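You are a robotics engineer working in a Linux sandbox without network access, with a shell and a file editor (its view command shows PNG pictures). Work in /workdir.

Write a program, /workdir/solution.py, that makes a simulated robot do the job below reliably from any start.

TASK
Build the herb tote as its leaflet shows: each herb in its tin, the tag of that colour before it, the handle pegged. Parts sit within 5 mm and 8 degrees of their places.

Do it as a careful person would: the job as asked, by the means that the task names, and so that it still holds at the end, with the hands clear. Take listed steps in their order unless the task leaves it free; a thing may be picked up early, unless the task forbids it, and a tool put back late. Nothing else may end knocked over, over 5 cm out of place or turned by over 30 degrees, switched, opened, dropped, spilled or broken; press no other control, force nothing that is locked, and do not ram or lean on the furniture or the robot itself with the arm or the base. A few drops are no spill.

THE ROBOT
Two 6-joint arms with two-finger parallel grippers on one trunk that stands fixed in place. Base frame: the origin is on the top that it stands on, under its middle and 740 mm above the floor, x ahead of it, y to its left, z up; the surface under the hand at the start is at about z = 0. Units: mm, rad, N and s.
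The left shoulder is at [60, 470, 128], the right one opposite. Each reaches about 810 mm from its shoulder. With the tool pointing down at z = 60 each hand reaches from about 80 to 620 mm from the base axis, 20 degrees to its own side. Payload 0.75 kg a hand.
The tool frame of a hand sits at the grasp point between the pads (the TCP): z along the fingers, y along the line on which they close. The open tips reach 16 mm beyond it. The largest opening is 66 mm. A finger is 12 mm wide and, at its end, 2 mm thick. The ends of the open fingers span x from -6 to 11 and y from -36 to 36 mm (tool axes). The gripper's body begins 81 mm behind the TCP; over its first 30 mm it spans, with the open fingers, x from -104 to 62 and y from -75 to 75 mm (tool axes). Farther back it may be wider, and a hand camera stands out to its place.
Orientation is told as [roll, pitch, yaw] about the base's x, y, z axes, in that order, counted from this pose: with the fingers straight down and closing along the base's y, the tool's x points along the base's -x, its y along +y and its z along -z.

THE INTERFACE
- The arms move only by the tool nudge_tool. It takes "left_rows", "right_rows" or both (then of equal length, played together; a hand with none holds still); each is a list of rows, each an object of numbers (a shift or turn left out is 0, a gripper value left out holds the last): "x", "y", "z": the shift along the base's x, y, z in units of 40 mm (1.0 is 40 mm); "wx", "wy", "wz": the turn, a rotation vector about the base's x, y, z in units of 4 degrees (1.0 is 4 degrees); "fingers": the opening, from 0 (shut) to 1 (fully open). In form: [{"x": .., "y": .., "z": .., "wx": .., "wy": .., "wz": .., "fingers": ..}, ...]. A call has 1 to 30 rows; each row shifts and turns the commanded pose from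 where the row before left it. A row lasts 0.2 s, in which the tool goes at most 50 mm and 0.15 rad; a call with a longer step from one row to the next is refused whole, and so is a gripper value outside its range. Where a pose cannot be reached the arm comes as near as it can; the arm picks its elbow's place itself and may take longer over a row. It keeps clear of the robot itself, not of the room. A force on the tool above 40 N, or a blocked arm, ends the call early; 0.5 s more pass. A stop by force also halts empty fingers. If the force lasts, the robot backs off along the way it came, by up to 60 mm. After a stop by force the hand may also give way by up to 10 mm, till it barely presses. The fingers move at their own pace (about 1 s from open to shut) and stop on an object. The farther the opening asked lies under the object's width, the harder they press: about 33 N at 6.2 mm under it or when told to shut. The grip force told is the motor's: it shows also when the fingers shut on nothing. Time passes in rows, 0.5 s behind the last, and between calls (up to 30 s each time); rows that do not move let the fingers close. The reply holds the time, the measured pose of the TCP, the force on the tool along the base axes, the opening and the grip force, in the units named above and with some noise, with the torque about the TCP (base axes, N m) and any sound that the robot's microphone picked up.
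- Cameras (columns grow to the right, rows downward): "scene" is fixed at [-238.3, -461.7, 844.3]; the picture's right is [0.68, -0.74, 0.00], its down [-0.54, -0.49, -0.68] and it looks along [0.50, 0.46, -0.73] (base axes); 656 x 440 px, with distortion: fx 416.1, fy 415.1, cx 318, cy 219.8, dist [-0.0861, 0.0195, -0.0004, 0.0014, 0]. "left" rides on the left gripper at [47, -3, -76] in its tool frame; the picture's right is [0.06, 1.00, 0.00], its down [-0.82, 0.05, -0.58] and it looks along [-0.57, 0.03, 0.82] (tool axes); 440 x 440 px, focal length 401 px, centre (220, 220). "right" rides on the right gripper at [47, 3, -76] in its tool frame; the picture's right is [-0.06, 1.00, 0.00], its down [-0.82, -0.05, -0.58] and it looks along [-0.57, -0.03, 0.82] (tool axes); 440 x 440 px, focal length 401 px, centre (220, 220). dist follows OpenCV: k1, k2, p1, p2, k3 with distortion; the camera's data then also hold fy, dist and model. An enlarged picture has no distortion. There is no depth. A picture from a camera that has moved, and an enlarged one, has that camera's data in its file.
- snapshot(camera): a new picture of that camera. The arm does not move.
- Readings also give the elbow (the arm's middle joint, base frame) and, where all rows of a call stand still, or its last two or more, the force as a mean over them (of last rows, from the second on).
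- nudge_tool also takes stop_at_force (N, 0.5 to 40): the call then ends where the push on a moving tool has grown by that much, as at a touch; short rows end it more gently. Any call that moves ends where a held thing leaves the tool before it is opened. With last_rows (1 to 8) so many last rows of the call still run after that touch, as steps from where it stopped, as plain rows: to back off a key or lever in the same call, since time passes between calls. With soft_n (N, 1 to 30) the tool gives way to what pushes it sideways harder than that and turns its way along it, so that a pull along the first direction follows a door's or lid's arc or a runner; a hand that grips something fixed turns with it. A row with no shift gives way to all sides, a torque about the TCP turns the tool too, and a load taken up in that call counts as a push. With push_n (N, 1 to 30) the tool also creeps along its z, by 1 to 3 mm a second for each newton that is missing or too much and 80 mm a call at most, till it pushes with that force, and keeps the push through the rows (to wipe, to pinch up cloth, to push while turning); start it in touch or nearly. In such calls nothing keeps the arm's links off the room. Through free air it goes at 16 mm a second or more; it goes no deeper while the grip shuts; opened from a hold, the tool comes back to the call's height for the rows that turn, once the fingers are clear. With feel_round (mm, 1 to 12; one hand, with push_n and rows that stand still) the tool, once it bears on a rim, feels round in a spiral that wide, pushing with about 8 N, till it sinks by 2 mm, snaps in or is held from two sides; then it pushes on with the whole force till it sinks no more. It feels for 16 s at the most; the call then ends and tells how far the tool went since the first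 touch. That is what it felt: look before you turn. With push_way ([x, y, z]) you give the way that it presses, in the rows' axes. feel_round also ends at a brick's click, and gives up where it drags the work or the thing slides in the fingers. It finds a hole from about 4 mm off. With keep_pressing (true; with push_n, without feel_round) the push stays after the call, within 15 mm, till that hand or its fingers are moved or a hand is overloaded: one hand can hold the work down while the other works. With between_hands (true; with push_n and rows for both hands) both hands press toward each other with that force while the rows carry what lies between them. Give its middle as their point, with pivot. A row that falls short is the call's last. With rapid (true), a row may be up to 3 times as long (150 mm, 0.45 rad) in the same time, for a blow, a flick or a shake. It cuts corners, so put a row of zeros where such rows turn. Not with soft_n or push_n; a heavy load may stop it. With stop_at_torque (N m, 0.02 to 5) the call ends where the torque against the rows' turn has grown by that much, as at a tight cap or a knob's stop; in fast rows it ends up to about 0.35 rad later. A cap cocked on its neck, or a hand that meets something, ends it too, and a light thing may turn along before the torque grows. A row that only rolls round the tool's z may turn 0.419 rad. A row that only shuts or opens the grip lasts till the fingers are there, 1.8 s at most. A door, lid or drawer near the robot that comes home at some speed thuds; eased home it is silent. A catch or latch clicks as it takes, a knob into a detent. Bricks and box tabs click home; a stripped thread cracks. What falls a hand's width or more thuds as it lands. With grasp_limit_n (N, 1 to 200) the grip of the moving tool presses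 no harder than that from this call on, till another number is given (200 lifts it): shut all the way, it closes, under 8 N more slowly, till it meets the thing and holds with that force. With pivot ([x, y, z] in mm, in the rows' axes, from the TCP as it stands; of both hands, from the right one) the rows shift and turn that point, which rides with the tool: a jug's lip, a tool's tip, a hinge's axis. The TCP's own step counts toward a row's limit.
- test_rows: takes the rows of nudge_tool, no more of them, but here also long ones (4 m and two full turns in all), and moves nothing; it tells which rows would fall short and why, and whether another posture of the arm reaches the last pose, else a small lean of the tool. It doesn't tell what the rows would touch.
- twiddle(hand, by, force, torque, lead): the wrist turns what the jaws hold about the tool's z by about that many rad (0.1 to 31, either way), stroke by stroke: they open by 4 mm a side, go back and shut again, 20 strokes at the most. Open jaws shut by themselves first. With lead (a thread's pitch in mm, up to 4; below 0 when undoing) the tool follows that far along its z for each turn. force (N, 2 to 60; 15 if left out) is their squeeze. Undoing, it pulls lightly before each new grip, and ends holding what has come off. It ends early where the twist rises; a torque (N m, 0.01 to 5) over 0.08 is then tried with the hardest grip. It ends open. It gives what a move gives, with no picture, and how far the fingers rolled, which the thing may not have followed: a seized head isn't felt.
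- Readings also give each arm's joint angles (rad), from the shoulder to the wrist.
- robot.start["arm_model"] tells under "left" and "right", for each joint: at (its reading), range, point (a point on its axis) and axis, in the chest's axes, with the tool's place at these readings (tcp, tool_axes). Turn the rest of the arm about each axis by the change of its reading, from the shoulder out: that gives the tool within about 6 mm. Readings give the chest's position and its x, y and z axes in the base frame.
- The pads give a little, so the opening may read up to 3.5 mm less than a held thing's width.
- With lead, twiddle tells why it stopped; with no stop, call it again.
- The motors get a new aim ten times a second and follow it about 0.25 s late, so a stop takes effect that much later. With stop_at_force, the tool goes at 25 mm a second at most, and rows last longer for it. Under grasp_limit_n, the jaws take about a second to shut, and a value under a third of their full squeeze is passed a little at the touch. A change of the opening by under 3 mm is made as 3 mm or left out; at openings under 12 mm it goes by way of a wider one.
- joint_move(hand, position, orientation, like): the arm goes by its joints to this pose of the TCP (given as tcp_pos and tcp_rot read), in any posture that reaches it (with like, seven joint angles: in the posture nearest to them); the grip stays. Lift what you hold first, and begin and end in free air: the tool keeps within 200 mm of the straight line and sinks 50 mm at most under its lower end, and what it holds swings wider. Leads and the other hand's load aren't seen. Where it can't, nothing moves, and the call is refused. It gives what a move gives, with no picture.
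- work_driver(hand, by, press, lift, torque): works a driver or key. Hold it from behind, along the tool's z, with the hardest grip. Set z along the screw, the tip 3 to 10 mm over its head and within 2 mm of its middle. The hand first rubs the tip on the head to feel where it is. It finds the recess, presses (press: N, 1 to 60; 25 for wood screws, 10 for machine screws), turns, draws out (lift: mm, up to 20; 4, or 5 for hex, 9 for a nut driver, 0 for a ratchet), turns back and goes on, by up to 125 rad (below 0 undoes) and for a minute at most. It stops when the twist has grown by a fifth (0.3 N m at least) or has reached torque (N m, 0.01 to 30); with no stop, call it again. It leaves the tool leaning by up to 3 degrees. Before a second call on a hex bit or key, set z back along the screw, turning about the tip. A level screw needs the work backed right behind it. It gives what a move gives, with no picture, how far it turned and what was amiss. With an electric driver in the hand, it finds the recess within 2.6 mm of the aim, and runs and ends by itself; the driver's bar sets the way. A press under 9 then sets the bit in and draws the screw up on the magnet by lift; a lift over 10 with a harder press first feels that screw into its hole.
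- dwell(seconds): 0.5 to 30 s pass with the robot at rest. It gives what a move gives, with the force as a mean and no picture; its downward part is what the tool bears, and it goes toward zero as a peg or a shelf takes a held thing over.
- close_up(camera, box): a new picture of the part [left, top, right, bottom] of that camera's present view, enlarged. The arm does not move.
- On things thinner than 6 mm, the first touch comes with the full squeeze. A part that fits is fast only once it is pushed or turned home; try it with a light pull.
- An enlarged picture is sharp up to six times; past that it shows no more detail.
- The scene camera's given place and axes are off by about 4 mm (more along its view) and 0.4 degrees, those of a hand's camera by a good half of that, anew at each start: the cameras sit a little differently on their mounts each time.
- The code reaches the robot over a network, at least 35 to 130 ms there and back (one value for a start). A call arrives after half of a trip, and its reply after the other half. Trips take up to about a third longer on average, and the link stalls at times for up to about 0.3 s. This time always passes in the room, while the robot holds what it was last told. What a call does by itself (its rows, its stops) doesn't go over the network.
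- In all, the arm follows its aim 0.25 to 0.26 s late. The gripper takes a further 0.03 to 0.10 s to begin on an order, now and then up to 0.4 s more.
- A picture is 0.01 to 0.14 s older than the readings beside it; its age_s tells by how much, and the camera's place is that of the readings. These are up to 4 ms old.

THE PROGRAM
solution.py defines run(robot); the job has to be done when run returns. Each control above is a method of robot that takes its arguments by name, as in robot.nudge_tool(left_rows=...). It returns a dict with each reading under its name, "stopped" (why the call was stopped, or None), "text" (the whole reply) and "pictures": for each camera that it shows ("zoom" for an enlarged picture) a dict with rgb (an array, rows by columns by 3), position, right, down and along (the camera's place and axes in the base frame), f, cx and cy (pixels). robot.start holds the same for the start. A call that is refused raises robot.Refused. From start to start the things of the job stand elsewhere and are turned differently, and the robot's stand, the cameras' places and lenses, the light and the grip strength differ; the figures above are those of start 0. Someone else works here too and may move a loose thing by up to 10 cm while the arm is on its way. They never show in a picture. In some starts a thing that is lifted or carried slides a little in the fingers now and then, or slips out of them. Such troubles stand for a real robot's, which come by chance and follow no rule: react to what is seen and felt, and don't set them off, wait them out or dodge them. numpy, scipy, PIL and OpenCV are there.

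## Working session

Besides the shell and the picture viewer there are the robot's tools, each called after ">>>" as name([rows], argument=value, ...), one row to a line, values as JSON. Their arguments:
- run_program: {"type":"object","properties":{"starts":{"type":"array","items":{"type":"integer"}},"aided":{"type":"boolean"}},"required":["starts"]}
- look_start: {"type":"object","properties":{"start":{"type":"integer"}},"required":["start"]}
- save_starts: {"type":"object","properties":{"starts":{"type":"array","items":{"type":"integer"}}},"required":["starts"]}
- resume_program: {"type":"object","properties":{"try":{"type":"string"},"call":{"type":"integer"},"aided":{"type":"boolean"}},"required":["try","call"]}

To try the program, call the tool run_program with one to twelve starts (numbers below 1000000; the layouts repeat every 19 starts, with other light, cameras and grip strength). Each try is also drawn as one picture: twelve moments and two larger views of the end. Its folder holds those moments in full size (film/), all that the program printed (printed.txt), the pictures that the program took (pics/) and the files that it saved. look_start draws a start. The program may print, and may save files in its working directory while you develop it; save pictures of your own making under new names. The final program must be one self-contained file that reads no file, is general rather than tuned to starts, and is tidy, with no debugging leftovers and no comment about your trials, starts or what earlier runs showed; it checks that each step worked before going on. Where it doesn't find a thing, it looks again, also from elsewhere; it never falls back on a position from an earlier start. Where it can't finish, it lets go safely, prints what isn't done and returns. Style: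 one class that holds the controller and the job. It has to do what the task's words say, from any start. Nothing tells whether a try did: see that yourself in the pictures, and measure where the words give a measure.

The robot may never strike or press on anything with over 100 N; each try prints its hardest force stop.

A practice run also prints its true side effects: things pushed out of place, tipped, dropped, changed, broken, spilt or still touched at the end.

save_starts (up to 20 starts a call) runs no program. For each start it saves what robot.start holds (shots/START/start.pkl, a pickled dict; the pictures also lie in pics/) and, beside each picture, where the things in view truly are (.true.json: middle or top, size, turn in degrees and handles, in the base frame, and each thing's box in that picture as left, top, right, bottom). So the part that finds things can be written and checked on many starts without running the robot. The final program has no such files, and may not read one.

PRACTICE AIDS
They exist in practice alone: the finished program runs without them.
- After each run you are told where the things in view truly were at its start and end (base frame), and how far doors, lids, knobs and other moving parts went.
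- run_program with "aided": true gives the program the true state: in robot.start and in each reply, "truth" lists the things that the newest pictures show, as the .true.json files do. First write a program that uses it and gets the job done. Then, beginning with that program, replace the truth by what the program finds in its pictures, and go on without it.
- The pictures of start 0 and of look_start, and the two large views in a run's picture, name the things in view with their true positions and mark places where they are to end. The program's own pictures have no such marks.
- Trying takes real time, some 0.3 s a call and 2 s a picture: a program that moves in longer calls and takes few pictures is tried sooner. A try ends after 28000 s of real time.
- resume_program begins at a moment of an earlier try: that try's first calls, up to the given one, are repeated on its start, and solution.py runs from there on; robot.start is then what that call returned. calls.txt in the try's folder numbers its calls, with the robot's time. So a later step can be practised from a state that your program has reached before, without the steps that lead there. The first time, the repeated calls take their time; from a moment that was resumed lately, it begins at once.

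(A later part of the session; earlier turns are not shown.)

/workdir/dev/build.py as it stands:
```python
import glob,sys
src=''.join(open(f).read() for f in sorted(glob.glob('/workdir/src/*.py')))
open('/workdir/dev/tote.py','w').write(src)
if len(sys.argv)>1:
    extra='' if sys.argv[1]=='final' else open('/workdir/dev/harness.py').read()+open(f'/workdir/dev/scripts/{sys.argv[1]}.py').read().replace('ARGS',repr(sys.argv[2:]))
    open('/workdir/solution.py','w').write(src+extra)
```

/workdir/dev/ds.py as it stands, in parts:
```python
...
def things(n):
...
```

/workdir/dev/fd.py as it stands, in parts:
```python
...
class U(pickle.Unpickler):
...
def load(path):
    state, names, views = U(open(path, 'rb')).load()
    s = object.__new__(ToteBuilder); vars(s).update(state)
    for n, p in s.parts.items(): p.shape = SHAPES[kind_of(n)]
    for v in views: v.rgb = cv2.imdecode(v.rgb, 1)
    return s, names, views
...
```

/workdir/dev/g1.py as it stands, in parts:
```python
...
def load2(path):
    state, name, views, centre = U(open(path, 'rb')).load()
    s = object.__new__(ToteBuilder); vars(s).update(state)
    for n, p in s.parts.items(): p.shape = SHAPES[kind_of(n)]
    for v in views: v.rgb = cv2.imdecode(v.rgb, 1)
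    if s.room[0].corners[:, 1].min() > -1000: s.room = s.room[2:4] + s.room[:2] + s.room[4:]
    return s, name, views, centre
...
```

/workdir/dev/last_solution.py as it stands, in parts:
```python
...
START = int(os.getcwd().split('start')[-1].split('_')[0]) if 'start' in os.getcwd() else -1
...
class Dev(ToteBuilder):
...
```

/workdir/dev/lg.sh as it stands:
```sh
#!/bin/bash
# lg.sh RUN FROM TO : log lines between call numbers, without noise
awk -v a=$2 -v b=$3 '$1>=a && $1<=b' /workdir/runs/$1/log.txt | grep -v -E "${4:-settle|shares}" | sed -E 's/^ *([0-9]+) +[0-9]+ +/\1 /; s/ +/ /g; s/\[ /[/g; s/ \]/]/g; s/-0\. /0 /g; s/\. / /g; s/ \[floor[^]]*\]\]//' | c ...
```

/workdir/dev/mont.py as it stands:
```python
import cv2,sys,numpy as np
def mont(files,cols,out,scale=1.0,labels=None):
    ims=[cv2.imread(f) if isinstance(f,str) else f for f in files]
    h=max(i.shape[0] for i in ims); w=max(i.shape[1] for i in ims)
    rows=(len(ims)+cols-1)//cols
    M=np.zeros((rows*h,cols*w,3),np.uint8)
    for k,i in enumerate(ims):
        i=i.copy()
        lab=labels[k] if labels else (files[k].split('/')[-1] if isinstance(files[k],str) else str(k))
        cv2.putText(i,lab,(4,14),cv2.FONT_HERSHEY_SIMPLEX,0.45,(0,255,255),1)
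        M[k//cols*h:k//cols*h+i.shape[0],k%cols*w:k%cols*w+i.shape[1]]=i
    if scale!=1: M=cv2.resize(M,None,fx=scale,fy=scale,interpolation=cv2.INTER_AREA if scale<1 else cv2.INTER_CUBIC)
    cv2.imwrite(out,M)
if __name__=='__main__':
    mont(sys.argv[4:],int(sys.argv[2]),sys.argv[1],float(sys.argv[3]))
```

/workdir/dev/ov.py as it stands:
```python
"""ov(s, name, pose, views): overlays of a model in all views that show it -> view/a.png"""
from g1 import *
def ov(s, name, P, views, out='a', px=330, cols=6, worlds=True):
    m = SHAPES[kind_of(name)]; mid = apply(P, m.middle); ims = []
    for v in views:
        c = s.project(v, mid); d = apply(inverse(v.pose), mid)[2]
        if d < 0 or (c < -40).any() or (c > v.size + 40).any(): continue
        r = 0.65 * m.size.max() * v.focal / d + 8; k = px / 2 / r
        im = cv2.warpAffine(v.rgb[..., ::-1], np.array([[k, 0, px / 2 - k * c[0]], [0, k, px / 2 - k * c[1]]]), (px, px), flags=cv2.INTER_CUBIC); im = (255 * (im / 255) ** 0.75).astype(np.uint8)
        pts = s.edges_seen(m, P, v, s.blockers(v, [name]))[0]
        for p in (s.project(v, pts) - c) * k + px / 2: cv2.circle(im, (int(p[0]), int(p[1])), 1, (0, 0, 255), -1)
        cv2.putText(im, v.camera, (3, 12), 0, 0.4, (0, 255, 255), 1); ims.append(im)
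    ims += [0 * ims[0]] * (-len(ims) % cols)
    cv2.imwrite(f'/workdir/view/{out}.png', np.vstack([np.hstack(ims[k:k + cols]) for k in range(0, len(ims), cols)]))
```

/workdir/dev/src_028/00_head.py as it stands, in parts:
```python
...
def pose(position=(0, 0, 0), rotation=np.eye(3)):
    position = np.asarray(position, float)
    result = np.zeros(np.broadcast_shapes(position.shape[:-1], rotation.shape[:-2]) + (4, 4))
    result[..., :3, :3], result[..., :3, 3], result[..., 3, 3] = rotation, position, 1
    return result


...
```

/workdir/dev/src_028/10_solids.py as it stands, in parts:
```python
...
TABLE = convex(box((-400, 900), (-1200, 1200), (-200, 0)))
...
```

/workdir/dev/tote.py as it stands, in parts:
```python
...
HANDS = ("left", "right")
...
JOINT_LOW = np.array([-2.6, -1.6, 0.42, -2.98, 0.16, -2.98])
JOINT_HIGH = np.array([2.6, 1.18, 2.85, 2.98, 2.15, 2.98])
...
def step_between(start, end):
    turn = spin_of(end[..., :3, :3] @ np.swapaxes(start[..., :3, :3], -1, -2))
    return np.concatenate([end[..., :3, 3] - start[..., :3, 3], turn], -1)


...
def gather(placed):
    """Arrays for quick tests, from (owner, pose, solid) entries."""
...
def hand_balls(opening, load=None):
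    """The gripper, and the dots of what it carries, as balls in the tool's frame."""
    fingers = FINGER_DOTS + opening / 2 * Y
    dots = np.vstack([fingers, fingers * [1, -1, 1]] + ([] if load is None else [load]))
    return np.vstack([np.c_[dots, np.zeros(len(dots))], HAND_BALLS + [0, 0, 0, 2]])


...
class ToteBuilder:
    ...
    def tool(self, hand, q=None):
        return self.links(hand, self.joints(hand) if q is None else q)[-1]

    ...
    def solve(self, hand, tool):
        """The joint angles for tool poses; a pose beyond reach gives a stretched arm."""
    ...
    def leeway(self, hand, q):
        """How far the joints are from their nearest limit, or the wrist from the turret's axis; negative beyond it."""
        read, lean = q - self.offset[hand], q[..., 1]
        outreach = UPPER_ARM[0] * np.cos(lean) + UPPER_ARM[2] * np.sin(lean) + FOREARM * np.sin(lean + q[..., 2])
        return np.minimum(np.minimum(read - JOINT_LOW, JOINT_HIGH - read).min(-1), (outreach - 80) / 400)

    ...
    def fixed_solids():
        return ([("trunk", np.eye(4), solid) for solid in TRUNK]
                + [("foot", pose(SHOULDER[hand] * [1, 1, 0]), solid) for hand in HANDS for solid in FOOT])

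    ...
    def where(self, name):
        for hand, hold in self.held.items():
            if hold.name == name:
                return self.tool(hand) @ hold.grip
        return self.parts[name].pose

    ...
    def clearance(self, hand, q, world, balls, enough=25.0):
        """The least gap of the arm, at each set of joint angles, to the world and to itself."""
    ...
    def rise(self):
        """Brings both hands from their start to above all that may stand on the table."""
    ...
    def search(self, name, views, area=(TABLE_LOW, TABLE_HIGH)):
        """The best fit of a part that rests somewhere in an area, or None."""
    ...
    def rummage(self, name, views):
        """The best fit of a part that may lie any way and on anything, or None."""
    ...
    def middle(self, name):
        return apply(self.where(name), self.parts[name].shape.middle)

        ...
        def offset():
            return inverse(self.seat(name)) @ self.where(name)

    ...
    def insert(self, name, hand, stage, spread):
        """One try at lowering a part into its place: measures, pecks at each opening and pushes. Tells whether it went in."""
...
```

```bash
cd /workdir/dev; grep "white tag" ../runs/028_start27/log.txt | head -3; python3 - <<'E'
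import sys; sys.path.insert(0,'/workdir/dev')
from ov import *
import ds
print([t for t in ds.things(27) if t['kind']=='white tag'][0]['centre'])
s,_,v2,_=load2('/workdir/runs/028_start27/dumps/find1638_white_tag.pkl')
b=s.search('white tag',v2,(np.array([0,150]),np.array([150,300]))); print(b and (b.support,b.merit,b.seen))
b=b or s.rummage('white tag',v2); print(b.support,b.merit)
s,_,views,c=load2('/workdir/runs/028_start27/dumps/find1432_white_tag.pkl'); print(c, s.middle('white tag'), s.where('white tag')[2])
ov(s,'white tag',b.pose,views+v2,px=240,cols=7)
E
```

```text
 126   33  find white tag True [200.9 397.2  16.2] up [-0.  -0.5  0.9]
 130   35  > locate white tag
 144   36   find white tag True [200.9 398.8  15.9] up [-0.  -0.5  0.9]Traceback (most recent call last):
  File "<stdin>", line 4, in <module>
IndexError: list index out of range
```

View /workdir/view/a.png

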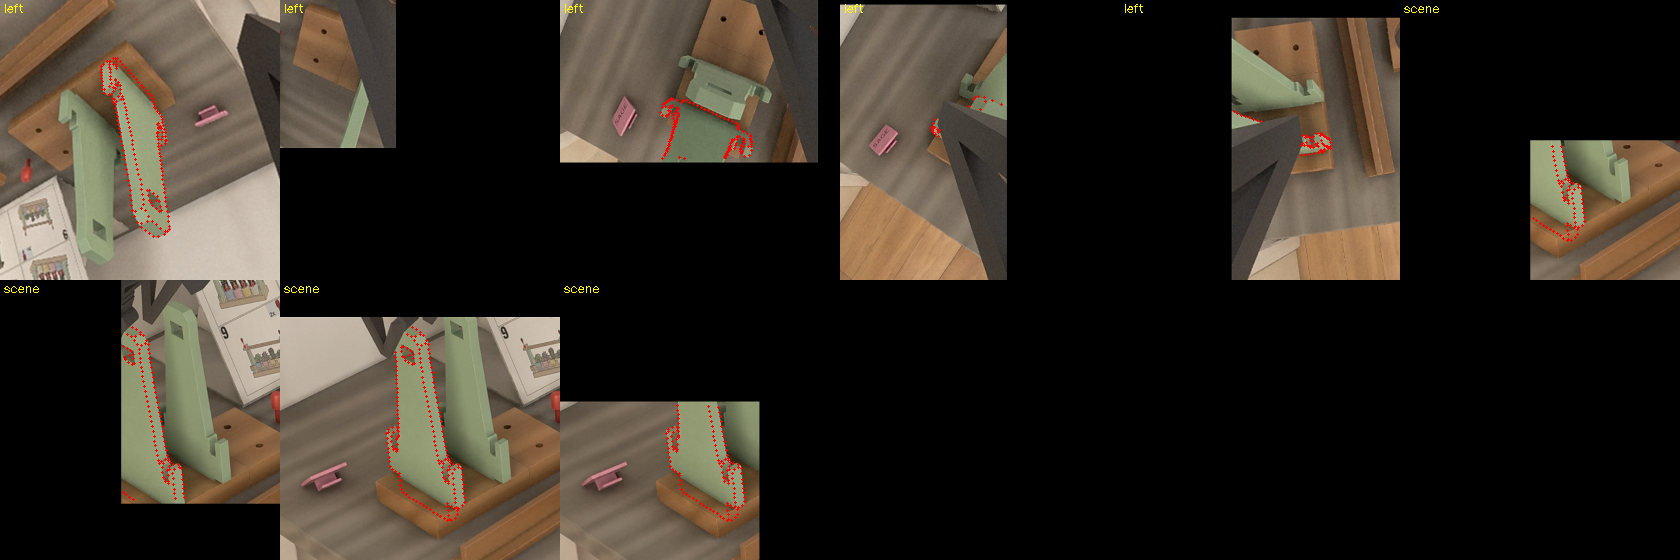

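```bash
cd /workdir/dev; W=160 ./lg.sh 028_start27 130 200 'settle|shares|peck|fingers|JOINTS' | head -22; python3 - <<'E'
import sys; sys.path.insert(0,'/workdir/dev')
from ov import *
s,_,v2,_=load2('/workdir/runs/028_start27/dumps/find1638_white_tag.pkl')
b=s.search('white tag',v2,(np.array([0,150]),np.array([150,300]))); print(b and (b.support,b.merit,b.seen))
b=b or s.rummage('white tag',v2); print(b.support,b.merit)
s,_,views,c=load2('/workdir/runs/028_start27/dumps/find1432_white_tag.pkl'); print(c, s.middle('white tag'), s.where('white tag')[2])
ov(s,'white tag',b.pose,views+v2,px=240,cols=7)
E
```

```text
130 fit#1 sl [holder s0.78 n392 d[-0.5 -1.2 1.2 0.3 -0.2 0.]]
130 > locate white tag
144 find white tag True [200.9 398.8 15.9] up [0 -0.5 0.9]
144 plan white tag give 0 (1.9, ['left w44 k0.0 at[0 -2 12.] z[0 -0.2 -1.]'])
144 > set_down white tag 
144 > pick white tag left 
148 fit#2 l [white tag s0.84 n94 d[-0.5 -0.8 -0.6 0.9 0.8 -0.1]]
150 fit#3 l [white tag s0.82 n92 d[0 0 -0.5 0.1 -0.1 0.2]]
155 advance short 0.8 err [0.8 -1.1 -0.1 -0.3 -0.1 -0.3] F [1.3 -0.4 2.8] w 59.8
161 fit#4 sl [white tag s0.67 n159 d[-0.5 0.3 -0.4 -0.5 0.9 -0.1]]
164 advance short -0.5 err [-0.2 -1 -0.5 -0.2 -0.1 -0.] F [0.5 -1.4 2.2] w 42.8
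164 > let_go left
167 misfit holder = 330.67 0.57
167 plan holder give 0 (4.2, ['left w9 k0.0 at[0 0 9.] z[0 0 -1.]'])
167 > pick holder left 
172 fit#5 l [holder s0.78 n55 d[1.6 1 0 0 0.1 -0.1]]
175 fit#6 l [holder s0.79 n33 d[0.3 0.2 0.2 0 0.1 0.1]]
179 advance short 0.4 err [0.8 -0.4 0.4 -0.2 -0.1 0.] F [1 -0.5 2.7] w 25.2
184 > put holder left
191 fit#7 slr [holder s0.66 n454 d[-0.1 -1 0.1 -0.1 0.3 -0.2]]
191 line_up holder = 2.96
191 > insert holder left 0.40
(np.float64(0.7061748002766981), np.float64(0.06435760429212903), np.int64(679))
0.7061748002766981 0.06435760429212903
[ 71.   220.96  20.  ] [ 71.   220.96  13.82] [-0.01 -0.49  0.87 16.26]
```

View /workdir/view/a.png

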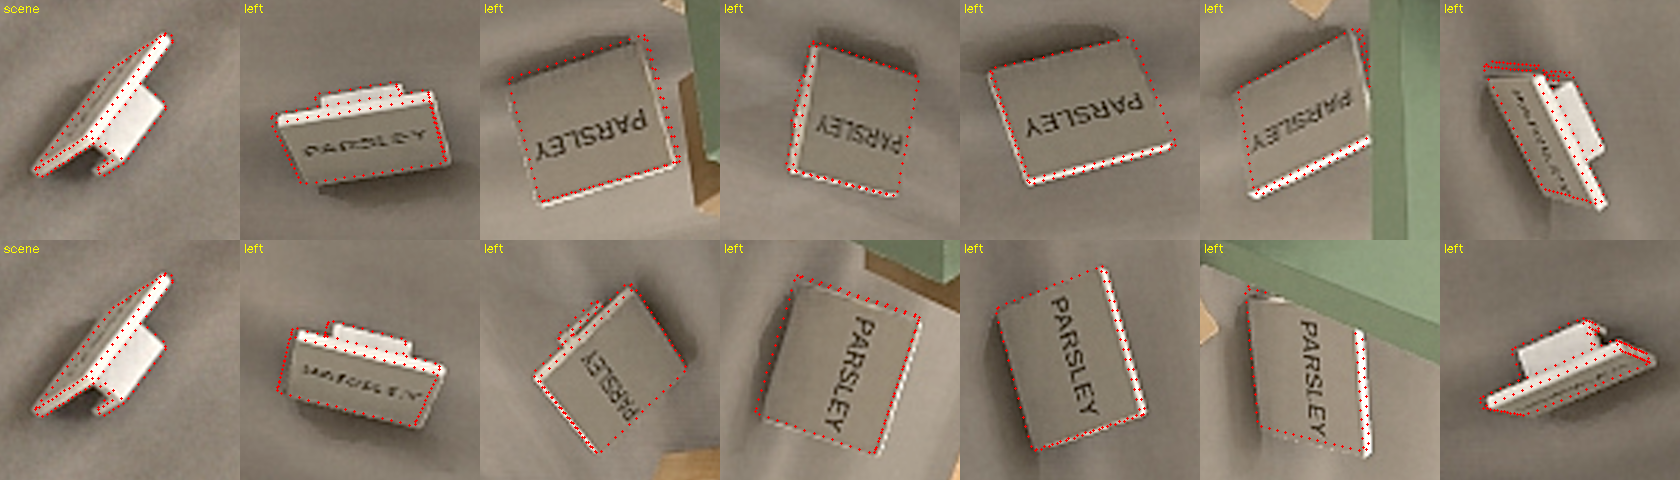

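```bash
cd /workdir; W=190 dev/lg.sh 028_start28 960 1010 'settle|shares|fingers|JOINTS' | head -30; echo; W=190 dev/lg.sh 028_start20 1245 1480 'settle|shares|peck|JOINTS' | grep -v -E "^1(29|3[0-6])" | head -60; echo;  W=190 dev/lg.sh 028_start34 1200 1260 'settle|shares|fingers|JOINTS' | head -24
```

```text
966 peck [-0.6 0 -4.2] [0.2 0 -4.2] F [0.1 -1.1 2.1]
966 advance short 0.8 err [0.1 0 0.8 0 0.3 0.1] F [0.1 -1.1 2.1] w 6.9
969 fit#113 slr [slat 1 s0.74 n243 d[-0.5 -0.6 -2.3 0.3 -0.1 0.]] [board 1 s0.62 n218 d[1.2 0.3 0 -0.2 0.2 0.1]] [board 2 s0.66 n313 d[0.7 -0.1 0.5 -0.2 0.1 0.2]]
980 peck [-0.1 2.4 -5.] [-0.2 2.4 -7.4] F [-0.3 0.7 1.1]
980 advance short -1.1 err [0.3 -0.3 -1.1 0.4 0.5 -0.] F [-0.3 0.7 1.1] w 6.9
983 fit#114 slr [slat 1 s0.76 n201 d[0 -0.4 0.3 -0.1 -0.1 -0.]] [board 1 s0.63 n206 d[0.3 0.3 0 -0.1 0 0.]] [board 2 s0.67 n298 d[-0.3 -0.2 0.2 -0.1 0 0.]]
984 advance short 0.3 err [-0.4 -0.2 0.3 0.2 0.1 0.1] F [2.8 -2.5 8.8] w 6.9
987 fit#115 slr [slat 1 s0.75 n200 d[0 -0.3 0.2 0 -0.2 0.]] [board 1 s0.62 n206 d[0.4 -2 0 1.1 0.1 -0.]] [board 2 s0.68 n292 d[0.1 -2.2 0 1 0.1 -0.]]
987 < insert True
987 > let_go left
990 > is_home slat 1
1002 fit#116 slrlll [slat 1 s0.36 n747 d[-1.5 2.8 -3.1 0.1 0.3 0.2]] [board 1 s0.70 n502 d[-1.1 0.7 0.5 -0.5 -0.5 0.1]] [board 2 s0.62 n567 d[-0.1 1.8 -0.4 -1 0 0.1]]
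1002 fit#117 slrlll [slat 1 s0.71 n840 d[-0.1 0.2 0.6 0 0 -0.]] [board 1 s0.71 n499 d[-0.1 0 -0.2 0 -0.1 0.]] [board 2 s0.63 n565 d[0 0 -0.2 0 0 0.]]
1002 misfit slat 1 = 13.08 0.00
1002 < is_home False
1002 TROUBLE slat 1 it did not come to rest in its place
1002 > locate slat 2
1007 fit#118 slrl [slat 2 s0.76 n756 d[-1.5 0.2 -0.7 0 0.2 -0.]]
1007 misfit slat 2 = 229.20 0.06
1007 plan slat 2 give 0 (13.7, ['left w8 k0.0 at[0 0 32.] z[0 0 -1.]'])
1007 > pick slat 2 left 

1260 fit#138 slrlllrrr [pink tag s0.71 n909 d[1.1 0.2 0.7 0.2 0.7 0.2]] [slat 2 s0.73 n551 d[0.7 0 -0.2 0.2 -0.2 -0.]]
1260 misfit pink tag = 1.03 0.02
1260 < is_home True
1260 CHECKPOINT pink tag 1260
1260 > locate yellow tag
1270 find yellow tag True [120.7 344.2 7.8] up [0 -1 -0.]
1270 misfit yellow tag = 344.85 2.20
1270 plan yellow tag give 0 (11.0, ['left w38 k0.0 at[-13 -2 0.] z[0.5 0.9 0.]', 'right w3 k0 at[17 -2 13.] z[-0.2 0 -1.]'])
1270 > pick yellow tag left 
1271 fingers left 54.0 -> 54.0 0.1
1274 fit#139 l [yellow tag s0.87 n55 d[0.1 0.1 0.5 0.1 1.1 0.]]
1277 fit#140 l [yellow tag s0.88 n62 d[-0.1 -0.1 0 -0.3 -0.2 -0.1]]
1279 advance short 8.9 err [4.3 -0.5 7.8 0 0.3 0.1] F [0.4 0.5 3.] w 54.0
1280 TROUBLE yellow tag the fingers met something
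1280 > locate white tag
1377 fit#151 slrrr [white tag s0.68 n484 d[0.1 0 1 0.2 -2 0.1]] [slat 2 s0.77 n357 d[0.5 0 -0.2 0.1 -0.2 0.]]
1377 misfit white tag = 1.36 0.03
1377 < is_home True
1377 CHECKPOINT white tag 1377
1377 > locate yellow tag
1387 !! nudge_tool None left hand out of reach, approached as far as the arm can: row 18 (row 18: the arm would meet the robot's body; short by 5.0 mm and 0.035 rad)
1387 travel failed left [-1.77, 0.15, 2.1, 0.01, 1.59, -1.9] clear [25 25.]
1393 find yellow tag True [120.7 344 8.3] up [0 -1 -0.]
1393 misfit yellow tag = 343.90 2.21
1393 plan yellow tag give 0 (11.5, ['left w38 k0.0 at[-13 -2 0.] z[0.5 0.9 0.]', 'right w3 k0 at[17 -2 13.] z[-0.2 0 -1.]'])
1393 > pick yellow tag left 
1394 fingers left 54.0 -> 54.0 0.1
1397 fit#152 l [yellow tag s0.85 n88 d[0.6 0.2 -0.4 -0.1 0.1 -0.1]]
1399 fit#153 l [yellow tag s0.77 n92 d[-0.3 0.1 -0.1 -0.1 -0.3 -0.]]
1401 advance short 18.1 err [7.8 -0.2 16.4 0.2 0.7 -0.] F [0.2 0.1 1.] w 54.0
1402 TROUBLE yellow tag the fingers met something
1402 > locate yellow tag
1415 find yellow tag True [120.8 344.1 7.8] up [0 -1 0.]
1415 misfit yellow tag = 344.12 2.21
1415 plan yellow tag give 0 (11.9, ['left w44 k0.0 at[0 -2 12.] z[0 0.9 -0.5]', 'right w44 k0 at[0 -2 -12.] z[0 0 1.]', 'left w44 k0 at[0 -2 12.] z[0 0 -1.]'])
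1415 > pick yellow tag left 
1416 fingers left 60.0 -> 60.0 0.1
1419 fit#154 l [yellow tag s0.85 n57 d[0 0.1 0.5 1.3 -0.3 0.]]
1422 fit#155 l [yellow tag s0.88 n75 d[0.2 -0.1 -0.1 0.2 0.2 -0.1]]
1429 advance short 0.3 err [0.3 -0.5 0.1 -0.1 0.1 -0.3] F [-0.2 -1.2 3.7] w 60.0
1430 fingers left 0.0 -> 43.0 27.7
1431 > hand_over yellow tag right [279.2 24.8 356.8]
1438 fit#156 slr [yellow tag s0.74 n300 d[-1.3 0.8 -1.3 1.2 0 0.2]]
1439 fingers right 60.0 -> 60.0 0.1
1443 fit#157 r [yellow tag s0.74 n115 d[-1.5 1.1 -0.6 0.1 0.4 0.]]
1445 fit#158 r [yellow tag s0.76 n109 d[0 0.5 1.2 0.2 0 0.5]]
1449 advance short -0.3 err [0.8 0.3 0.1 0 -0.2 0.3] F [-2.6 -5.3 -2.8] w 60.0
1450 fingers right 0.0 -> 43.0 27.6
1450 > let_go left
1452 fingers left 60.0 -> 60.0 0.0
1453 > hand_over yellow tag left [306.2 53.4 408.9]
1461 fit#159 srl [yellow tag s0.74 n255 d[0.7 -1 -0.6 -0.8 -0.2 -0.5]]
1462 fingers left 60.0 -> 60.0 0.0
1466 fit#160 l [yellow tag s0.81 n89 d[1.4 -0.8 0.9 0.3 -0.2 0.3]]
1470 fit#161 l [yellow tag s0.78 n86 d[0.3 -0.4 -0.3 0 -0.3 0.3]]
1475 advance short 0.9 err [-0.6 0.8 -0.3 0 0.2 -0.2] F [-2.3 4.1 -2.] w 60.0
1477 fingers left 0.0 -> 43.0 27.9
1477 > let_go right
1479 fingers right 60.0 -> 60.0 0.0
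1480 > put yellow tag left

1204 peck [0.9 0 -6.7] F [-0.6 -2.5 0.9]
1204 advance short -1.7 err [-0.2 0.3 -1.7 -0.4 -0.3 -0.4] F [-0.6 -2.5 0.9] w 3.1
1207 fit#130 slr [pink tag s0.69 n209 d[0.2 -0.2 0.3 0 0.2 0.]] [slat 2 s0.70 n80 d[0.3 0.1 0 0 0 0.]]
1209 advance short 1.8 err [0 1.3 1.8 0.4 0.1 0.2] F [-1.4 -4.3 2.4] w 3.1
1212 fit#131 slr [pink tag s0.71 n202 d[0.3 0.3 -0.6 0.3 0.8 -0.2]] [slat 2 s0.69 n83 d[0.4 0 -0.1 -0.1 -0.1 0.]]
1212 < insert True
1212 > let_go right
1215 > is_home pink tag
1237 fit#132 slrlllrrr [pink tag s0.70 n916 d[-0.6 2.9 0.7 0.4 -3.1 -0.1]] [slat 2 s0.76 n503 d[-0.1 -0.9 0 0.1 -0.1 -0.1]]
1237 misfit pink tag = 3.85 0.05
1237 < is_home False
1237 TROUBLE pink tag it did not come to rest in its place
1237 > locate yellow tag
1248 find yellow tag True [530.7 372.5 10.7] up [0 -0.8 -0.7]
1248 misfit yellow tag = 492.87 2.56
1248 plan yellow tag give 0 (6.4, ['left w44 k0.0 at[0 -2 -12.] z[0 -0.2 1.]', 'right w44 k0 at[0 -2 12.] z[0 0.2 -1.]'])
1248 > pick yellow tag left 
1255 fit#133 l [yellow tag s0.76 n120 d[0.1 -1.5 -0.4 0 0 0.7]]
1259 fit#134 l [yellow tag s0.77 n116 d[0.1 -0.3 0 0.4 0.2 -0.1]]
```

```bash
cd /workdir/dev; cat fd.py | head -30; sed -n 1,107p ../src/00_head.py | grep -n -E "JOINT_|SWING|SAG|PLAY|REST|PARKING|TABLE" ; python3 - <<'E'
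import sys; sys.path.insert(0,'/workdir/dev')
from g1 import *
s=object.__new__(ToteBuilder); vars(s).update(U(open('/workdir/runs/028_start20/ck_yellow_tag.pkl','rb')).load())
np.set_printoptions(precision=3,suppress=True)
for T in s.setbacks['left']:
    for b in (20,10,0):
        q=s.solve('left',T@pose(-b*Z)); print(b,q-s.offset['left'],s.leeway('left',q),s.clearance('left',q,gather(s.fixed_solids()),hand_balls(54)))
print(s.offset['left'],s.shift['left'],s.shoulder['left'])
E
python3 dm.py 028_start28 a 115 117
```

```text
"""Offline replays of dumped measurements."""
import sys, pickle, glob, os, json, copy
sys.path.insert(0, '/workdir/dev')
import tote; from tote import *
sys.modules['solution'] = tote
np.set_printoptions(precision=1, suppress=True, linewidth=200)
class U(pickle.Unpickler):
    def find_class(s, m, n):
        try: return super().find_class(m, n)
        except Exception: return getattr(tote, n)
def load(path):
    state, names, views = U(open(path, 'rb')).load()
    s = object.__new__(ToteBuilder); vars(s).update(state)
    for n, p in s.parts.items(): p.shape = SHAPES[kind_of(n)]
    for v in views: v.rgb = cv2.imdecode(v.rgb, 1)
    return s, names, views
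def from_pics(s, run, calls):
    p = sorted(glob.glob(f'/workdir/runs/{run}/pics/*zoom.png'), key=lambda f: int(os.path.basename(f).split('_')[0]))
    c = [int(l.split()[0]) for l in open(f'/workdir/runs/{run}/calls.txt') if 'close_up' in l]
    m = dict(zip(c[-len(p):], p)); pics = []
    for call, cam in calls:
        j = json.load(open(m[call][:-3] + 'json')); j['rgb'] = cv2.imread(m[call])[..., ::-1]; pics.append((cam, j))
        if cam in HANDS: s.told[cam] = s.given_pose(j) @ inverse(s.given_mount[cam]); s.read[cam] = s.motors(cam, s.told[cam])
    return [s.view_of(cam, j) for cam, j in pics]
def overlay(s, r, path='/workdir/view/a.png'):
    ims = []
    for k, v in enumerate(r.views):
        sc = 440 / v.rgb.shape[0]; im = cv2.resize(v.rgb[..., ::-1], None, fx=sc, fy=sc); m = r.marks.view == k
        for p, a in zip((s.project(v, r.marks.points[m]) + .5) * sc, r.agreement[m]): cv2.circle(im, (int(p[0]), int(p[1])), 1, (0, 255, 0) if a > .3 else (0, 0, 255), -1)
        ims.append(im)
22:JOINT_LOW = np.array([-2.6, -1.6, 0.42, -2.98, 0.16, -2.98])
23:JOINT_HIGH = np.array([2.6, 1.18, 2.85, 2.98, 2.15, 2.98])
25:SWING = np.array([400, 400, 320, 110, 200, 50])  # about how many mm a radian of each joint moves the hand
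27:# A soft joint rests SAG * load behind its aim, give or take PLAY + PLAY_GAIN * |load|.
28:SAG = np.array([0.0, -2.6, -2.4, -11.0, -7.0, 0.0]) * 1e-3
29:PLAY = np.array([2.3, 3.8, 4.5, 2.8, 3.0, 2.8]) * 1e-3
30:PLAY_GAIN = np.array([0.0, 1.4, 0.4, 0.0, 0.0, 0.0]) * 1e-3
32:REST = {hand: np.array([0.3 * SIDE[hand], -0.5, 1.6, 0.0, 1.7, 0.0]) for hand in HANDS}
20 [-0.648 -0.095  2.48  -0.252  1.248 -0.406] 0.3698811222784246 [22.786]
10 [-0.659 -0.079  2.505 -0.261  1.207 -0.402] 0.34478259092275776 [18.363]
0 [-0.67  -0.062  2.529 -0.271  1.165 -0.397] 0.3206056426846833 [13.991]
20 [-0.658 -0.112  2.487 -0.256  1.259  2.72 ] 0.25988431423560154 [22.973]
10 [-0.669 -0.097  2.512 -0.265  1.218  2.724] 0.25593730156159733 [17.859]
0 [-0.68  -0.08   2.537 -0.275  1.176  2.729] 0.2510647500074583 [13.723]
[ 0.002 -0.003  0.001 -0.011 -0.018  0.032] [0.516 1.626 1.213] [ 60.636 469.813 126.922]
```

View /workdir/view/a.png

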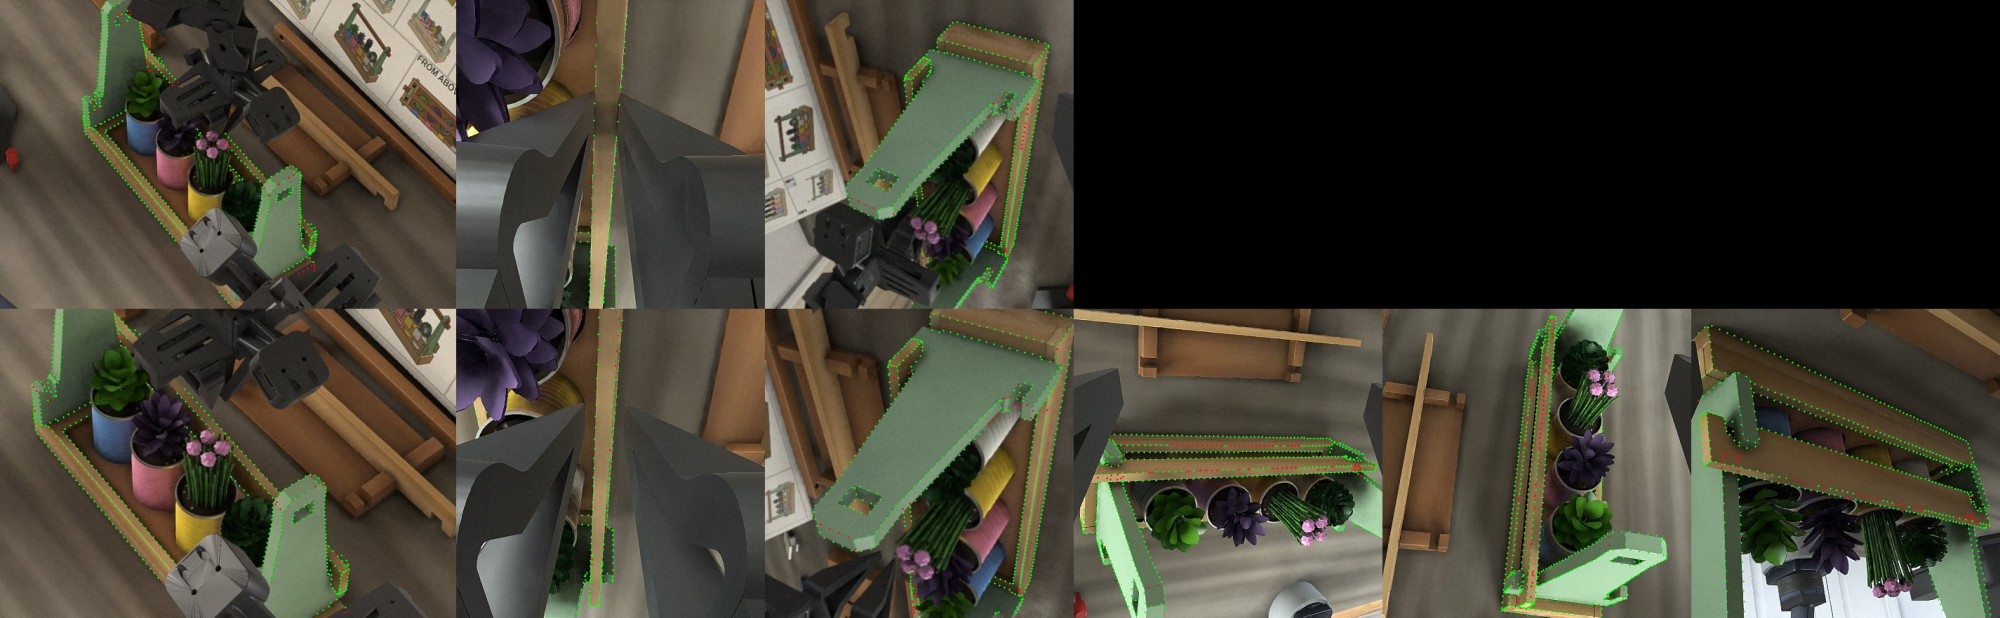

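```bash
cd /workdir; cp solution.py dev/last_solution.py; cat > dev/peek.py <<'E'
def run(robot):
    print(robot.start['text'][:900])
    for c in ('scene', 'left', 'right'):
        robot.snapshot(camera=c)
E
cp dev/peek.py solution.py; sed -n '1398,1403p' runs/028_start20/calls.txt
```

```text
1398 2682.8 s nudge_tool
1399 2682.9 s close_up
1400 2684.7 s nudge_tool
1401 2686.5 s nudge_tool
1402 2688.9 s nudge_tool
1403 2688.9 s close_up
```

>>> resume_program(try="028_start20", call=1401)

```text
start 20: the program ran to its end; ended at 2687 s after 3 calls; force stops 0; side effects: none; picture: runs/030_start20/film.png
truly, at the start (base frame, mm): pine tote floor middle [242.0, 52.0, 18.0], turned -86.0 degrees; four-hole tin holder middle [212.0, 418.0, 8.0], turned -92.0 degrees; green end board middle [426.0, 447.0, 115.0], turned -90.0 degrees; pine slat middle [367.0, 50.0, 22.0], turned -95.0 degrees; pink herb tag middle [398.0, 566.0, 9.0], turned -36.0 degrees; green end board middle [426.0, 382.0, 115.0], turned -90.0 degrees; pine slat middle [407.0, 46.0, 22.0], turned -95.0 degrees; chive plug middle [206.0, -302.0, 74.0], turned -89.0 degrees; basil plug middle [462.0, -206.0, 63.0], turned -97.0 degrees; blue herb tin middle [131.0, -106.0, 40.0], turned -167.0 degrees; tote handle middle [447.0, 42.0, 26.0], turned -95.0 degrees; blue herb tag middle [325.0, 536.0, 8.0], turned 172.0 degrees; purple sage plug middle [415.0, -302.0, 66.0], turned -106.0 degrees; red wooden peg middle [518.0, 323.0, 20.0], turned -107.0 degrees; yellow herb tin middle [206.0, -416.0, 40.0], turned 29.0 degrees; pink herb tin middle [346.0, -194.0, 40.0], turned 84.0 degrees
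truly, at the end (base frame, mm): pine tote floor middle [242.0, 53.0, 18.0], turned -86.0 degrees; four-hole tin holder middle [241.0, 52.0, 22.0], turned -86.0 degrees; green end board middle [251.0, -99.0, 124.0], turned -87.0 degrees; pine slat middle [284.0, 56.0, 73.0], turned 93.0 degrees; pink herb tag middle [198.0, 82.0, 89.0], turned -86.0 degrees; green end board middle [233.0, 204.0, 124.0], turned -87.0 degrees; pine slat middle [200.0, 50.0, 73.0], turned -87.0 degrees; chive plug middle [242.0, 19.0, 92.0], turned 139.0 degrees; basil plug middle [235.0, 147.0, 81.0], turned 4.0 degrees; blue herb tin middle [235.0, 147.0, 54.0], turned -149.0 degrees; tote handle middle [446.0, 43.0, 26.0], turned -95.0 degrees; blue herb tag middle [193.0, 147.0, 89.0], turned -87.0 degrees; red wooden peg middle [515.0, 363.0, 20.0], turned -132.0 degrees; purple sage plug middle [240.0, 83.0, 84.0], turned -161.0 degrees; red wooden peg middle [518.0, 323.0, 20.0], turned -107.0 degrees; yellow herb tin middle [243.0, 20.0, 54.0], turned -102.0 degrees
time: 2686.5
left_tcp_pos: [141.9, 344.0, 41.8]
left_tcp_rot: [-0.04, -0.543, 3.053]
left_contact_force: [1.1, -0.4, 1.6]
left_wrist_torque: [0.07, 0.11, -0.03]
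left_gripper_width: 54.0
left_finger_force: 0.0
left_joint angles: [0.661, -0.101, 0.0, 2.494, 0.262, 1.25, -2.728]
left_elbow: [83.1, 452.1, 433.0]
right_tcp_pos: [290.6, -539.8, 372.2]
right_tcp_rot: [0.073, -0.372, -0.388]
right_contact_force: [1.2, -0.5, 0.3]
right_wrist_torque: [-0.05, -0.01, -0.01]
right_gripper_width: 66.0
right_finger_force: 0.1
right_joint angles: [-0.34, -0.52, 0.0, 1.607, 0.058, 1.681, 0.051]
right_elbow: [-32.1, -437.1, 417.9]
left joints allow a turn about the tool's z of: [0.175, 0.0]
chest position: [-0.1, -0.1, 127.8]
chest axes: [[1.0, 0.0, 0.0], [0.0, 1.0, 0.0], [0.0, 0.0, 1.0]]
```

```bash
cd /workdir; sed -n 20,107p src/00_head.py | grep -v "^$" | head -60; grep -n -A22 "^ARM_SOLIDS\|^FOOT\|^TRUNK" src/10_solids.py | head -70
```

```text
SHOULDER = {hand: np.array([60.0, 470.0 * SIDE[hand], 128.0]) for hand in HANDS}
UPPER_ARM, FOREARM, HAND_LENGTH = np.array([59.55, 0.0, 300.0]), 300.0, 199.8
JOINT_LOW = np.array([-2.6, -1.6, 0.42, -2.98, 0.16, -2.98])
JOINT_HIGH = np.array([2.6, 1.18, 2.85, 2.98, 2.15, 2.98])
FULL_OPENING, TIP = 66.0, 17.0
SWING = np.array([400, 400, 320, 110, 200, 50])  # about how many mm a radian of each joint moves the hand
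# A soft joint rests SAG * load behind its aim, give or take PLAY + PLAY_GAIN * |load|.
SAG = np.array([0.0, -2.6, -2.4, -11.0, -7.0, 0.0]) * 1e-3
PLAY = np.array([2.3, 3.8, 4.5, 2.8, 3.0, 2.8]) * 1e-3
PLAY_GAIN = np.array([0.0, 1.4, 0.4, 0.0, 0.0, 0.0]) * 1e-3
REST = {hand: np.array([0.3 * SIDE[hand], -0.5, 1.6, 0.0, 1.7, 0.0]) for hand in HANDS}
# Where the left camera goes to survey its half of the table (x, y, z), and the spot that it faces (x, y).
SURVEY = np.array([(200, 560, 430, 480, 380), (230, 420, 430, 330, 650), (180, 330, 430, 430, 80),
                   (380, 100, 420, 380, 420), (330, 60, 430, 400, 20), (130, 60, 420, 140, 0),
                   (130, 220, 430, 130, 200), (300, 260, 450, 300, 260), (470, 300, 440, 600, 280),
                   (480, 470, 430, 620, 500), (420, 420, 450, 180, 340), (330, 480, 450, 330, 480),
                   (400, 660, 430, 470, 680), (170, 640, 430, 180, 640), (290, 230, 400, 70, 300)], float)
AIM_DOUBT = 0.002  # how far a camera's aim may still be off after calibration
LEAFLET_ZONE, LEAFLET_FACING = np.array([590.0, 70.0, 130.0]), np.array([-0.866, 0.0, 0.5])
def require(condition, trouble):
    if not condition:
        raise RuntimeError(trouble)
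def unit(v):
    return v / np.maximum(np.linalg.norm(v, axis=-1, keepdims=True), 1e-12)
def joined(records):
    return Record(**{key: np.concatenate([vars(record)[key] for record in records]) for key in vars(records[0])})
def chosen_rows(record, rows):
    return Record(**{key: value[rows] for key, value in vars(record).items()})
def skew(v):
    x, y, z = np.moveaxis(np.asarray(v, float), -1, 0)
    zero = np.zeros_like(x)
    return np.stack([zero, -z, y, z, zero, -x, -y, x, zero], -1).reshape(x.shape + (3, 3))
def spin(vector):
    """The rotation matrices of rotation vectors."""
    angle = np.maximum(np.linalg.norm(vector, axis=-1), 1e-12)[..., None, None]
    cross = skew(vector) / angle
    return np.eye(3) + np.sin(angle) * cross + (1 - np.cos(angle)) * cross @ cross
def about(axis, angle):
    return spin(np.multiply.outer(angle, axis))
def spin_of(rotation):
    return Rotation.from_matrix(rotation).as_rotvec()
def pose(position=(0, 0, 0), rotation=np.eye(3)):
    position = np.asarray(position, float)
    result = np.zeros(np.broadcast_shapes(position.shape[:-1], rotation.shape[:-2]) + (4, 4))
    result[..., :3, :3], result[..., :3, 3], result[..., 3, 3] = rotation, position, 1
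    return result
def inverse(frame):
    back = np.swapaxes(frame[..., :3, :3], -1, -2)
    return pose(-(back @ frame[..., :3, 3:])[..., 0], back)
def apply(frame, points):
    return points @ np.swapaxes(frame[..., :3, :3], -1, -2) + (
        frame[:3, 3] if frame.ndim == 2 else frame[..., None, :3, 3])
def moved(frame, step):
    """A pose shifted by step[:3] and turned about its own origin by step[3:], in base axes."""
    return pose(frame[..., :3, 3] + step[..., :3], spin(step[..., 3:]) @ frame[..., :3, :3])
def step_between(start, end):
    turn = spin_of(end[..., :3, :3] @ np.swapaxes(start[..., :3, :3], -1, -2))
    return np.concatenate([end[..., :3, 3] - start[..., :3, 3], turn], -1)
113:ARM_SOLIDS = [(link, convex(corners)) for link, corners, _ in ARM_BOXES]
114-ARM_BALLS = [(link, balls_in(corners, cell)) for link, corners, cell in ARM_BOXES]
115-HAND_BALLS = np.vstack([balls for link, balls in ARM_BALLS if link == 5])
116:FOOT = [convex(drum(106, 0, 22)), convex(drum(68, 22, 82)), convex(drum(60, 82, 150)),
117-        convex(box((-205, -60), (-48, 48), (0, 72)))]
118:TRUNK = [convex(drum(47, 0, 50)), convex(drum(40, 50, 115)),
119-         convex(np.vstack([ring(27, 90), ring(28, 580) - 160 * X])), convex(box((-190, -60), (-60, 60), (580, 760)))]
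120-TABLE = convex(box((-400, 900), (-1200, 1200), (-200, 0)))
121-UNSEEN = [convex(box((x, 900), (-1200, 1200), (0, z))) for x, z in ((-100, 175), (370, 285), (690, 1200))]
122-OUTSKIRTS = [convex(box((200, 900), y, (0, 290))) for y in ((-1200, -640), (780, 1200))]
123-CLUTTER_HEIGHT = 75.0
124-
```

```bash
cd /workdir; sed -n 88,112p src/10_solids.py; cat > dev/scripts/t.py <<'E'


def run(robot):
    s = Dev(robot); s.rise(); rng = np.random.default_rng(START); rows = []
    for hand in HANDS:
        q = rng.uniform(JOINT_LOW, JOINT_HIGH, (60000, 6)); q = q[s.leeway(hand, q) > 0.05]
        T = s.tool(hand, q); q = q[(T[:, 2, 3] > 5) & (T[:, 2, 3] < 450) & (T[:, 0, 3] > -60)]
        q = q[s.clearance(hand, q, gather([('t', np.eye(4), TABLE)]), hand_balls(66)) > -12][:9000]
        c = s.clearance(hand, q, gather(s.fixed_solids()), hand_balls(66), 70)
        for qq in q[(c > -6) & (c < 65)][:330]:
            step = step_between(s.tool(hand, s.aim[hand]), s.tool(hand, qq)) / np.repeat([40, np.radians(4)], 3)
            try: text = robot.test_rows(**{hand + '_rows': [dict(zip(("x", "y", "z", "wx", "wy", "wz"), step.tolist()))]})['text']
            except robot.Refused as e: text = 'REFUSED ' + str(e)
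            rows.append((hand, qq, text))
    pickle.dump(rows, open('self.pkl', 'wb'))
E
python3 dev/build.py t
```

```text
    return result


def hidden(world, eye, points, slack=0.0):
    return burial(world, eye, points, slack) > 0


# -------------------------------------------------------------------- the robot's shape

def finger_piece(*sections):
    """A stretch of the finger on the +y side of the shut gripper, from (z, x range, y range) cuts."""
    return convex(np.vstack([box(x, y, (z,)) for z, x, y in sections]))


FINGER_CUTS = ((TIP, (-1, 8), (0, 1.8)), (0, (-9, 13), (1.5, 9.5)), (-30, (-22, 20), (4, 24.5)),
               (-45, (-27, 28), (5.5, 28)), (-68, (-21, 21), (7.5, 28)))
FINGER = [finger_piece(a, b) for a, b in zip(FINGER_CUTS, FINGER_CUTS[1:])]
FINGER_DOTS = dots_on(FINGER, 7.0)
# Boxes of the arm: index of the link frame, corners, size of the balls that stand for the box.
ARM_BOXES = ((1, box((-22, 22), (-50, 50), (-25, 75)), 60), (1, box((-17, 17), (-22, 22), (75, 270)), 50),
             (1, box((-22, 85), (-50, 50), (265, 328)), 60), (2, box((-24, 24), (-52, 52), (-25, 80)), 55),
             (2, box((-20, 20), (-24, 24), (80, 215)), 48), (3, box((-26, 26), (-36, 36), (-90, 22)), 40),
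             (4, box((-30, 30), (-33, 33), (0, 75)), 40), (5, box((-40, 16), (-22, 22), (-132, -96)), 30),
             (5, box((-22, 22), (-75, 75), (-96, -68)), 22), (5, box((22, 63), (-12, 12), (-98, -72)), 21),
             (5, box((-112, -62), (-22, 22), (-135, -90)), 26), (5, box((-62, -40), (-16, 16), (-132, -112)), 32))
```

>>> run_program(starts=[20,21])

```text
start 20: the program ran to its end; ended at 62 s after 665 calls; force stops 0; side effects: none; picture: runs/031_start20/film.png
truly, at the start (base frame, mm): pine tote floor middle [242.0, 52.0, 18.0], turned -86.0 degrees; four-hole tin holder middle [212.0, 418.0, 8.0], turned -92.0 degrees; green end board middle [426.0, 447.0, 115.0], turned -90.0 degrees; pine slat middle [367.0, 50.0, 22.0], turned -95.0 degrees; pink herb tag middle [398.0, 566.0, 9.0], turned -36.0 degrees; green end board middle [426.0, 382.0, 115.0], turned -90.0 degrees; pine slat middle [407.0, 46.0, 22.0], turned -95.0 degrees; chive plug middle [206.0, -302.0, 74.0], turned -89.0 degrees; basil plug middle [462.0, -206.0, 63.0], turned -97.0 degrees; blue herb tin middle [131.0, -106.0, 40.0], turned -167.0 degrees; tote handle middle [447.0, 42.0, 26.0], turned -95.0 degrees; blue herb tag middle [325.0, 536.0, 8.0], turned 172.0 degrees; purple sage plug middle [415.0, -302.0, 66.0], turned -106.0 degrees; red wooden peg middle [518.0, 323.0, 20.0], turned -107.0 degrees; yellow herb tin middle [206.0, -416.0, 40.0], turned 29.0 degrees; pink herb tin middle [346.0, -194.0, 40.0], turned 84.0 degrees
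truly, at the end (base frame, mm): pine tote floor middle [242.0, 52.0, 18.0], turned -86.0 degrees; four-hole tin holder middle [212.0, 418.0, 8.0], turned -92.0 degrees; green end board middle [426.0, 447.0, 115.0], turned -90.0 degrees; pine slat middle [367.0, 50.0, 22.0], turned -95.0 degrees; pink herb tag middle [398.0, 566.0, 9.0], turned -36.0 degrees; green end board middle [426.0, 382.0, 115.0], turned -90.0 degrees; pine slat middle [407.0, 46.0, 22.0], turned -95.0 degrees; chive plug middle [206.0, -302.0, 74.0], turned -89.0 degrees; basil plug middle [462.0, -206.0, 63.0], turned -97.0 degrees; blue herb tin middle [131.0, -106.0, 40.0], turned -167.0 degrees; tote handle middle [447.0, 42.0, 26.0], turned -95.0 degrees; blue herb tag middle [325.0, 536.0, 8.0], turned 172.0 degrees; red wooden peg middle [515.0, 363.0, 20.0], turned -132.0 degrees; purple sage plug middle [415.0, -302.0, 66.0], turned -106.0 degrees; red wooden peg middle [518.0, 323.0, 20.0], turned -107.0 degrees; yellow herb tin middle [206.0, -416.0, 40.0], turned 29.0 degrees

start 21: the program ran to its end; ended at 62 s after 665 calls; force stops 0; side effects: none; picture: runs/031_start21/film.png
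truly, at the start (base frame, mm): pine tote floor middle [284.0, 0.0, 18.0], turned -90.0 degrees; four-hole tin holder middle [183.0, 273.0, 8.0], turned -180.0 degrees; green end board middle [469.0, 410.0, 115.0], turned -90.0 degrees; pine slat middle [397.0, -18.0, 22.0], turned -88.0 degrees; pink herb tag middle [583.0, 461.0, 9.0], turned -97.0 degrees; green end board middle [469.0, 345.0, 115.0], turned -90.0 degrees; pine slat middle [437.0, -17.0, 22.0], turned -88.0 degrees; chive plug middle [521.0, -257.0, 74.0], turned 26.0 degrees; basil plug middle [399.0, -301.0, 63.0], turned 112.0 degrees; blue herb tin middle [255.0, -416.0, 40.0], turned -52.0 degrees; tote handle middle [477.0, -15.0, 26.0], turned -88.0 degrees; blue herb tag middle [232.0, 388.0, 9.0], turned -51.0 degrees; red wooden peg middle [490.0, 203.0, 20.0], turned 35.0 degrees; purple sage plug middle [82.0, -110.0, 66.0], turned -125.0 degrees; red wooden peg middle [360.0, 142.0, 20.0], turned 36.0 degrees; yellow herb tin middle [137.0, 64.0, 40.0], turned 42.0 degrees
truly, at the end (base frame, mm): pine tote floor middle [284.0, 0.0, 18.0], turned -90.0 degrees; four-hole tin holder middle [183.0, 273.0, 8.0], turned -180.0 degrees; green end board middle [469.0, 410.0, 115.0], turned -90.0 degrees; pine slat middle [397.0, -18.0, 22.0], turned -88.0 degrees; pink herb tag middle [583.0, 461.0, 9.0], turned -97.0 degrees; green end board middle [469.0, 345.0, 115.0], turned -90.0 degrees; pine slat middle [437.0, -17.0, 22.0], turned -88.0 degrees; chive plug middle [521.0, -257.0, 74.0], turned 26.0 degrees; basil plug middle [399.0, -301.0, 63.0], turned 112.0 degrees; blue herb tin middle [255.0, -416.0, 40.0], turned -52.0 degrees; tote handle middle [477.0, -15.0, 26.0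], turned -88.0 degrees; blue herb tag middle [232.0, 388.0, 9.0], turned -51.0 degrees; red wooden peg middle [490.0, 203.0, 20.0], turned 35.0 degrees; purple sage plug middle [82.0, -110.0, 66.0], turned -125.0 degrees; red wooden peg middle [360.0, 142.0, 20.0], turned 36.0 degrees; yellow herb tin middle [137.0, 64.0, 40.0], turned 42.0 degrees
```

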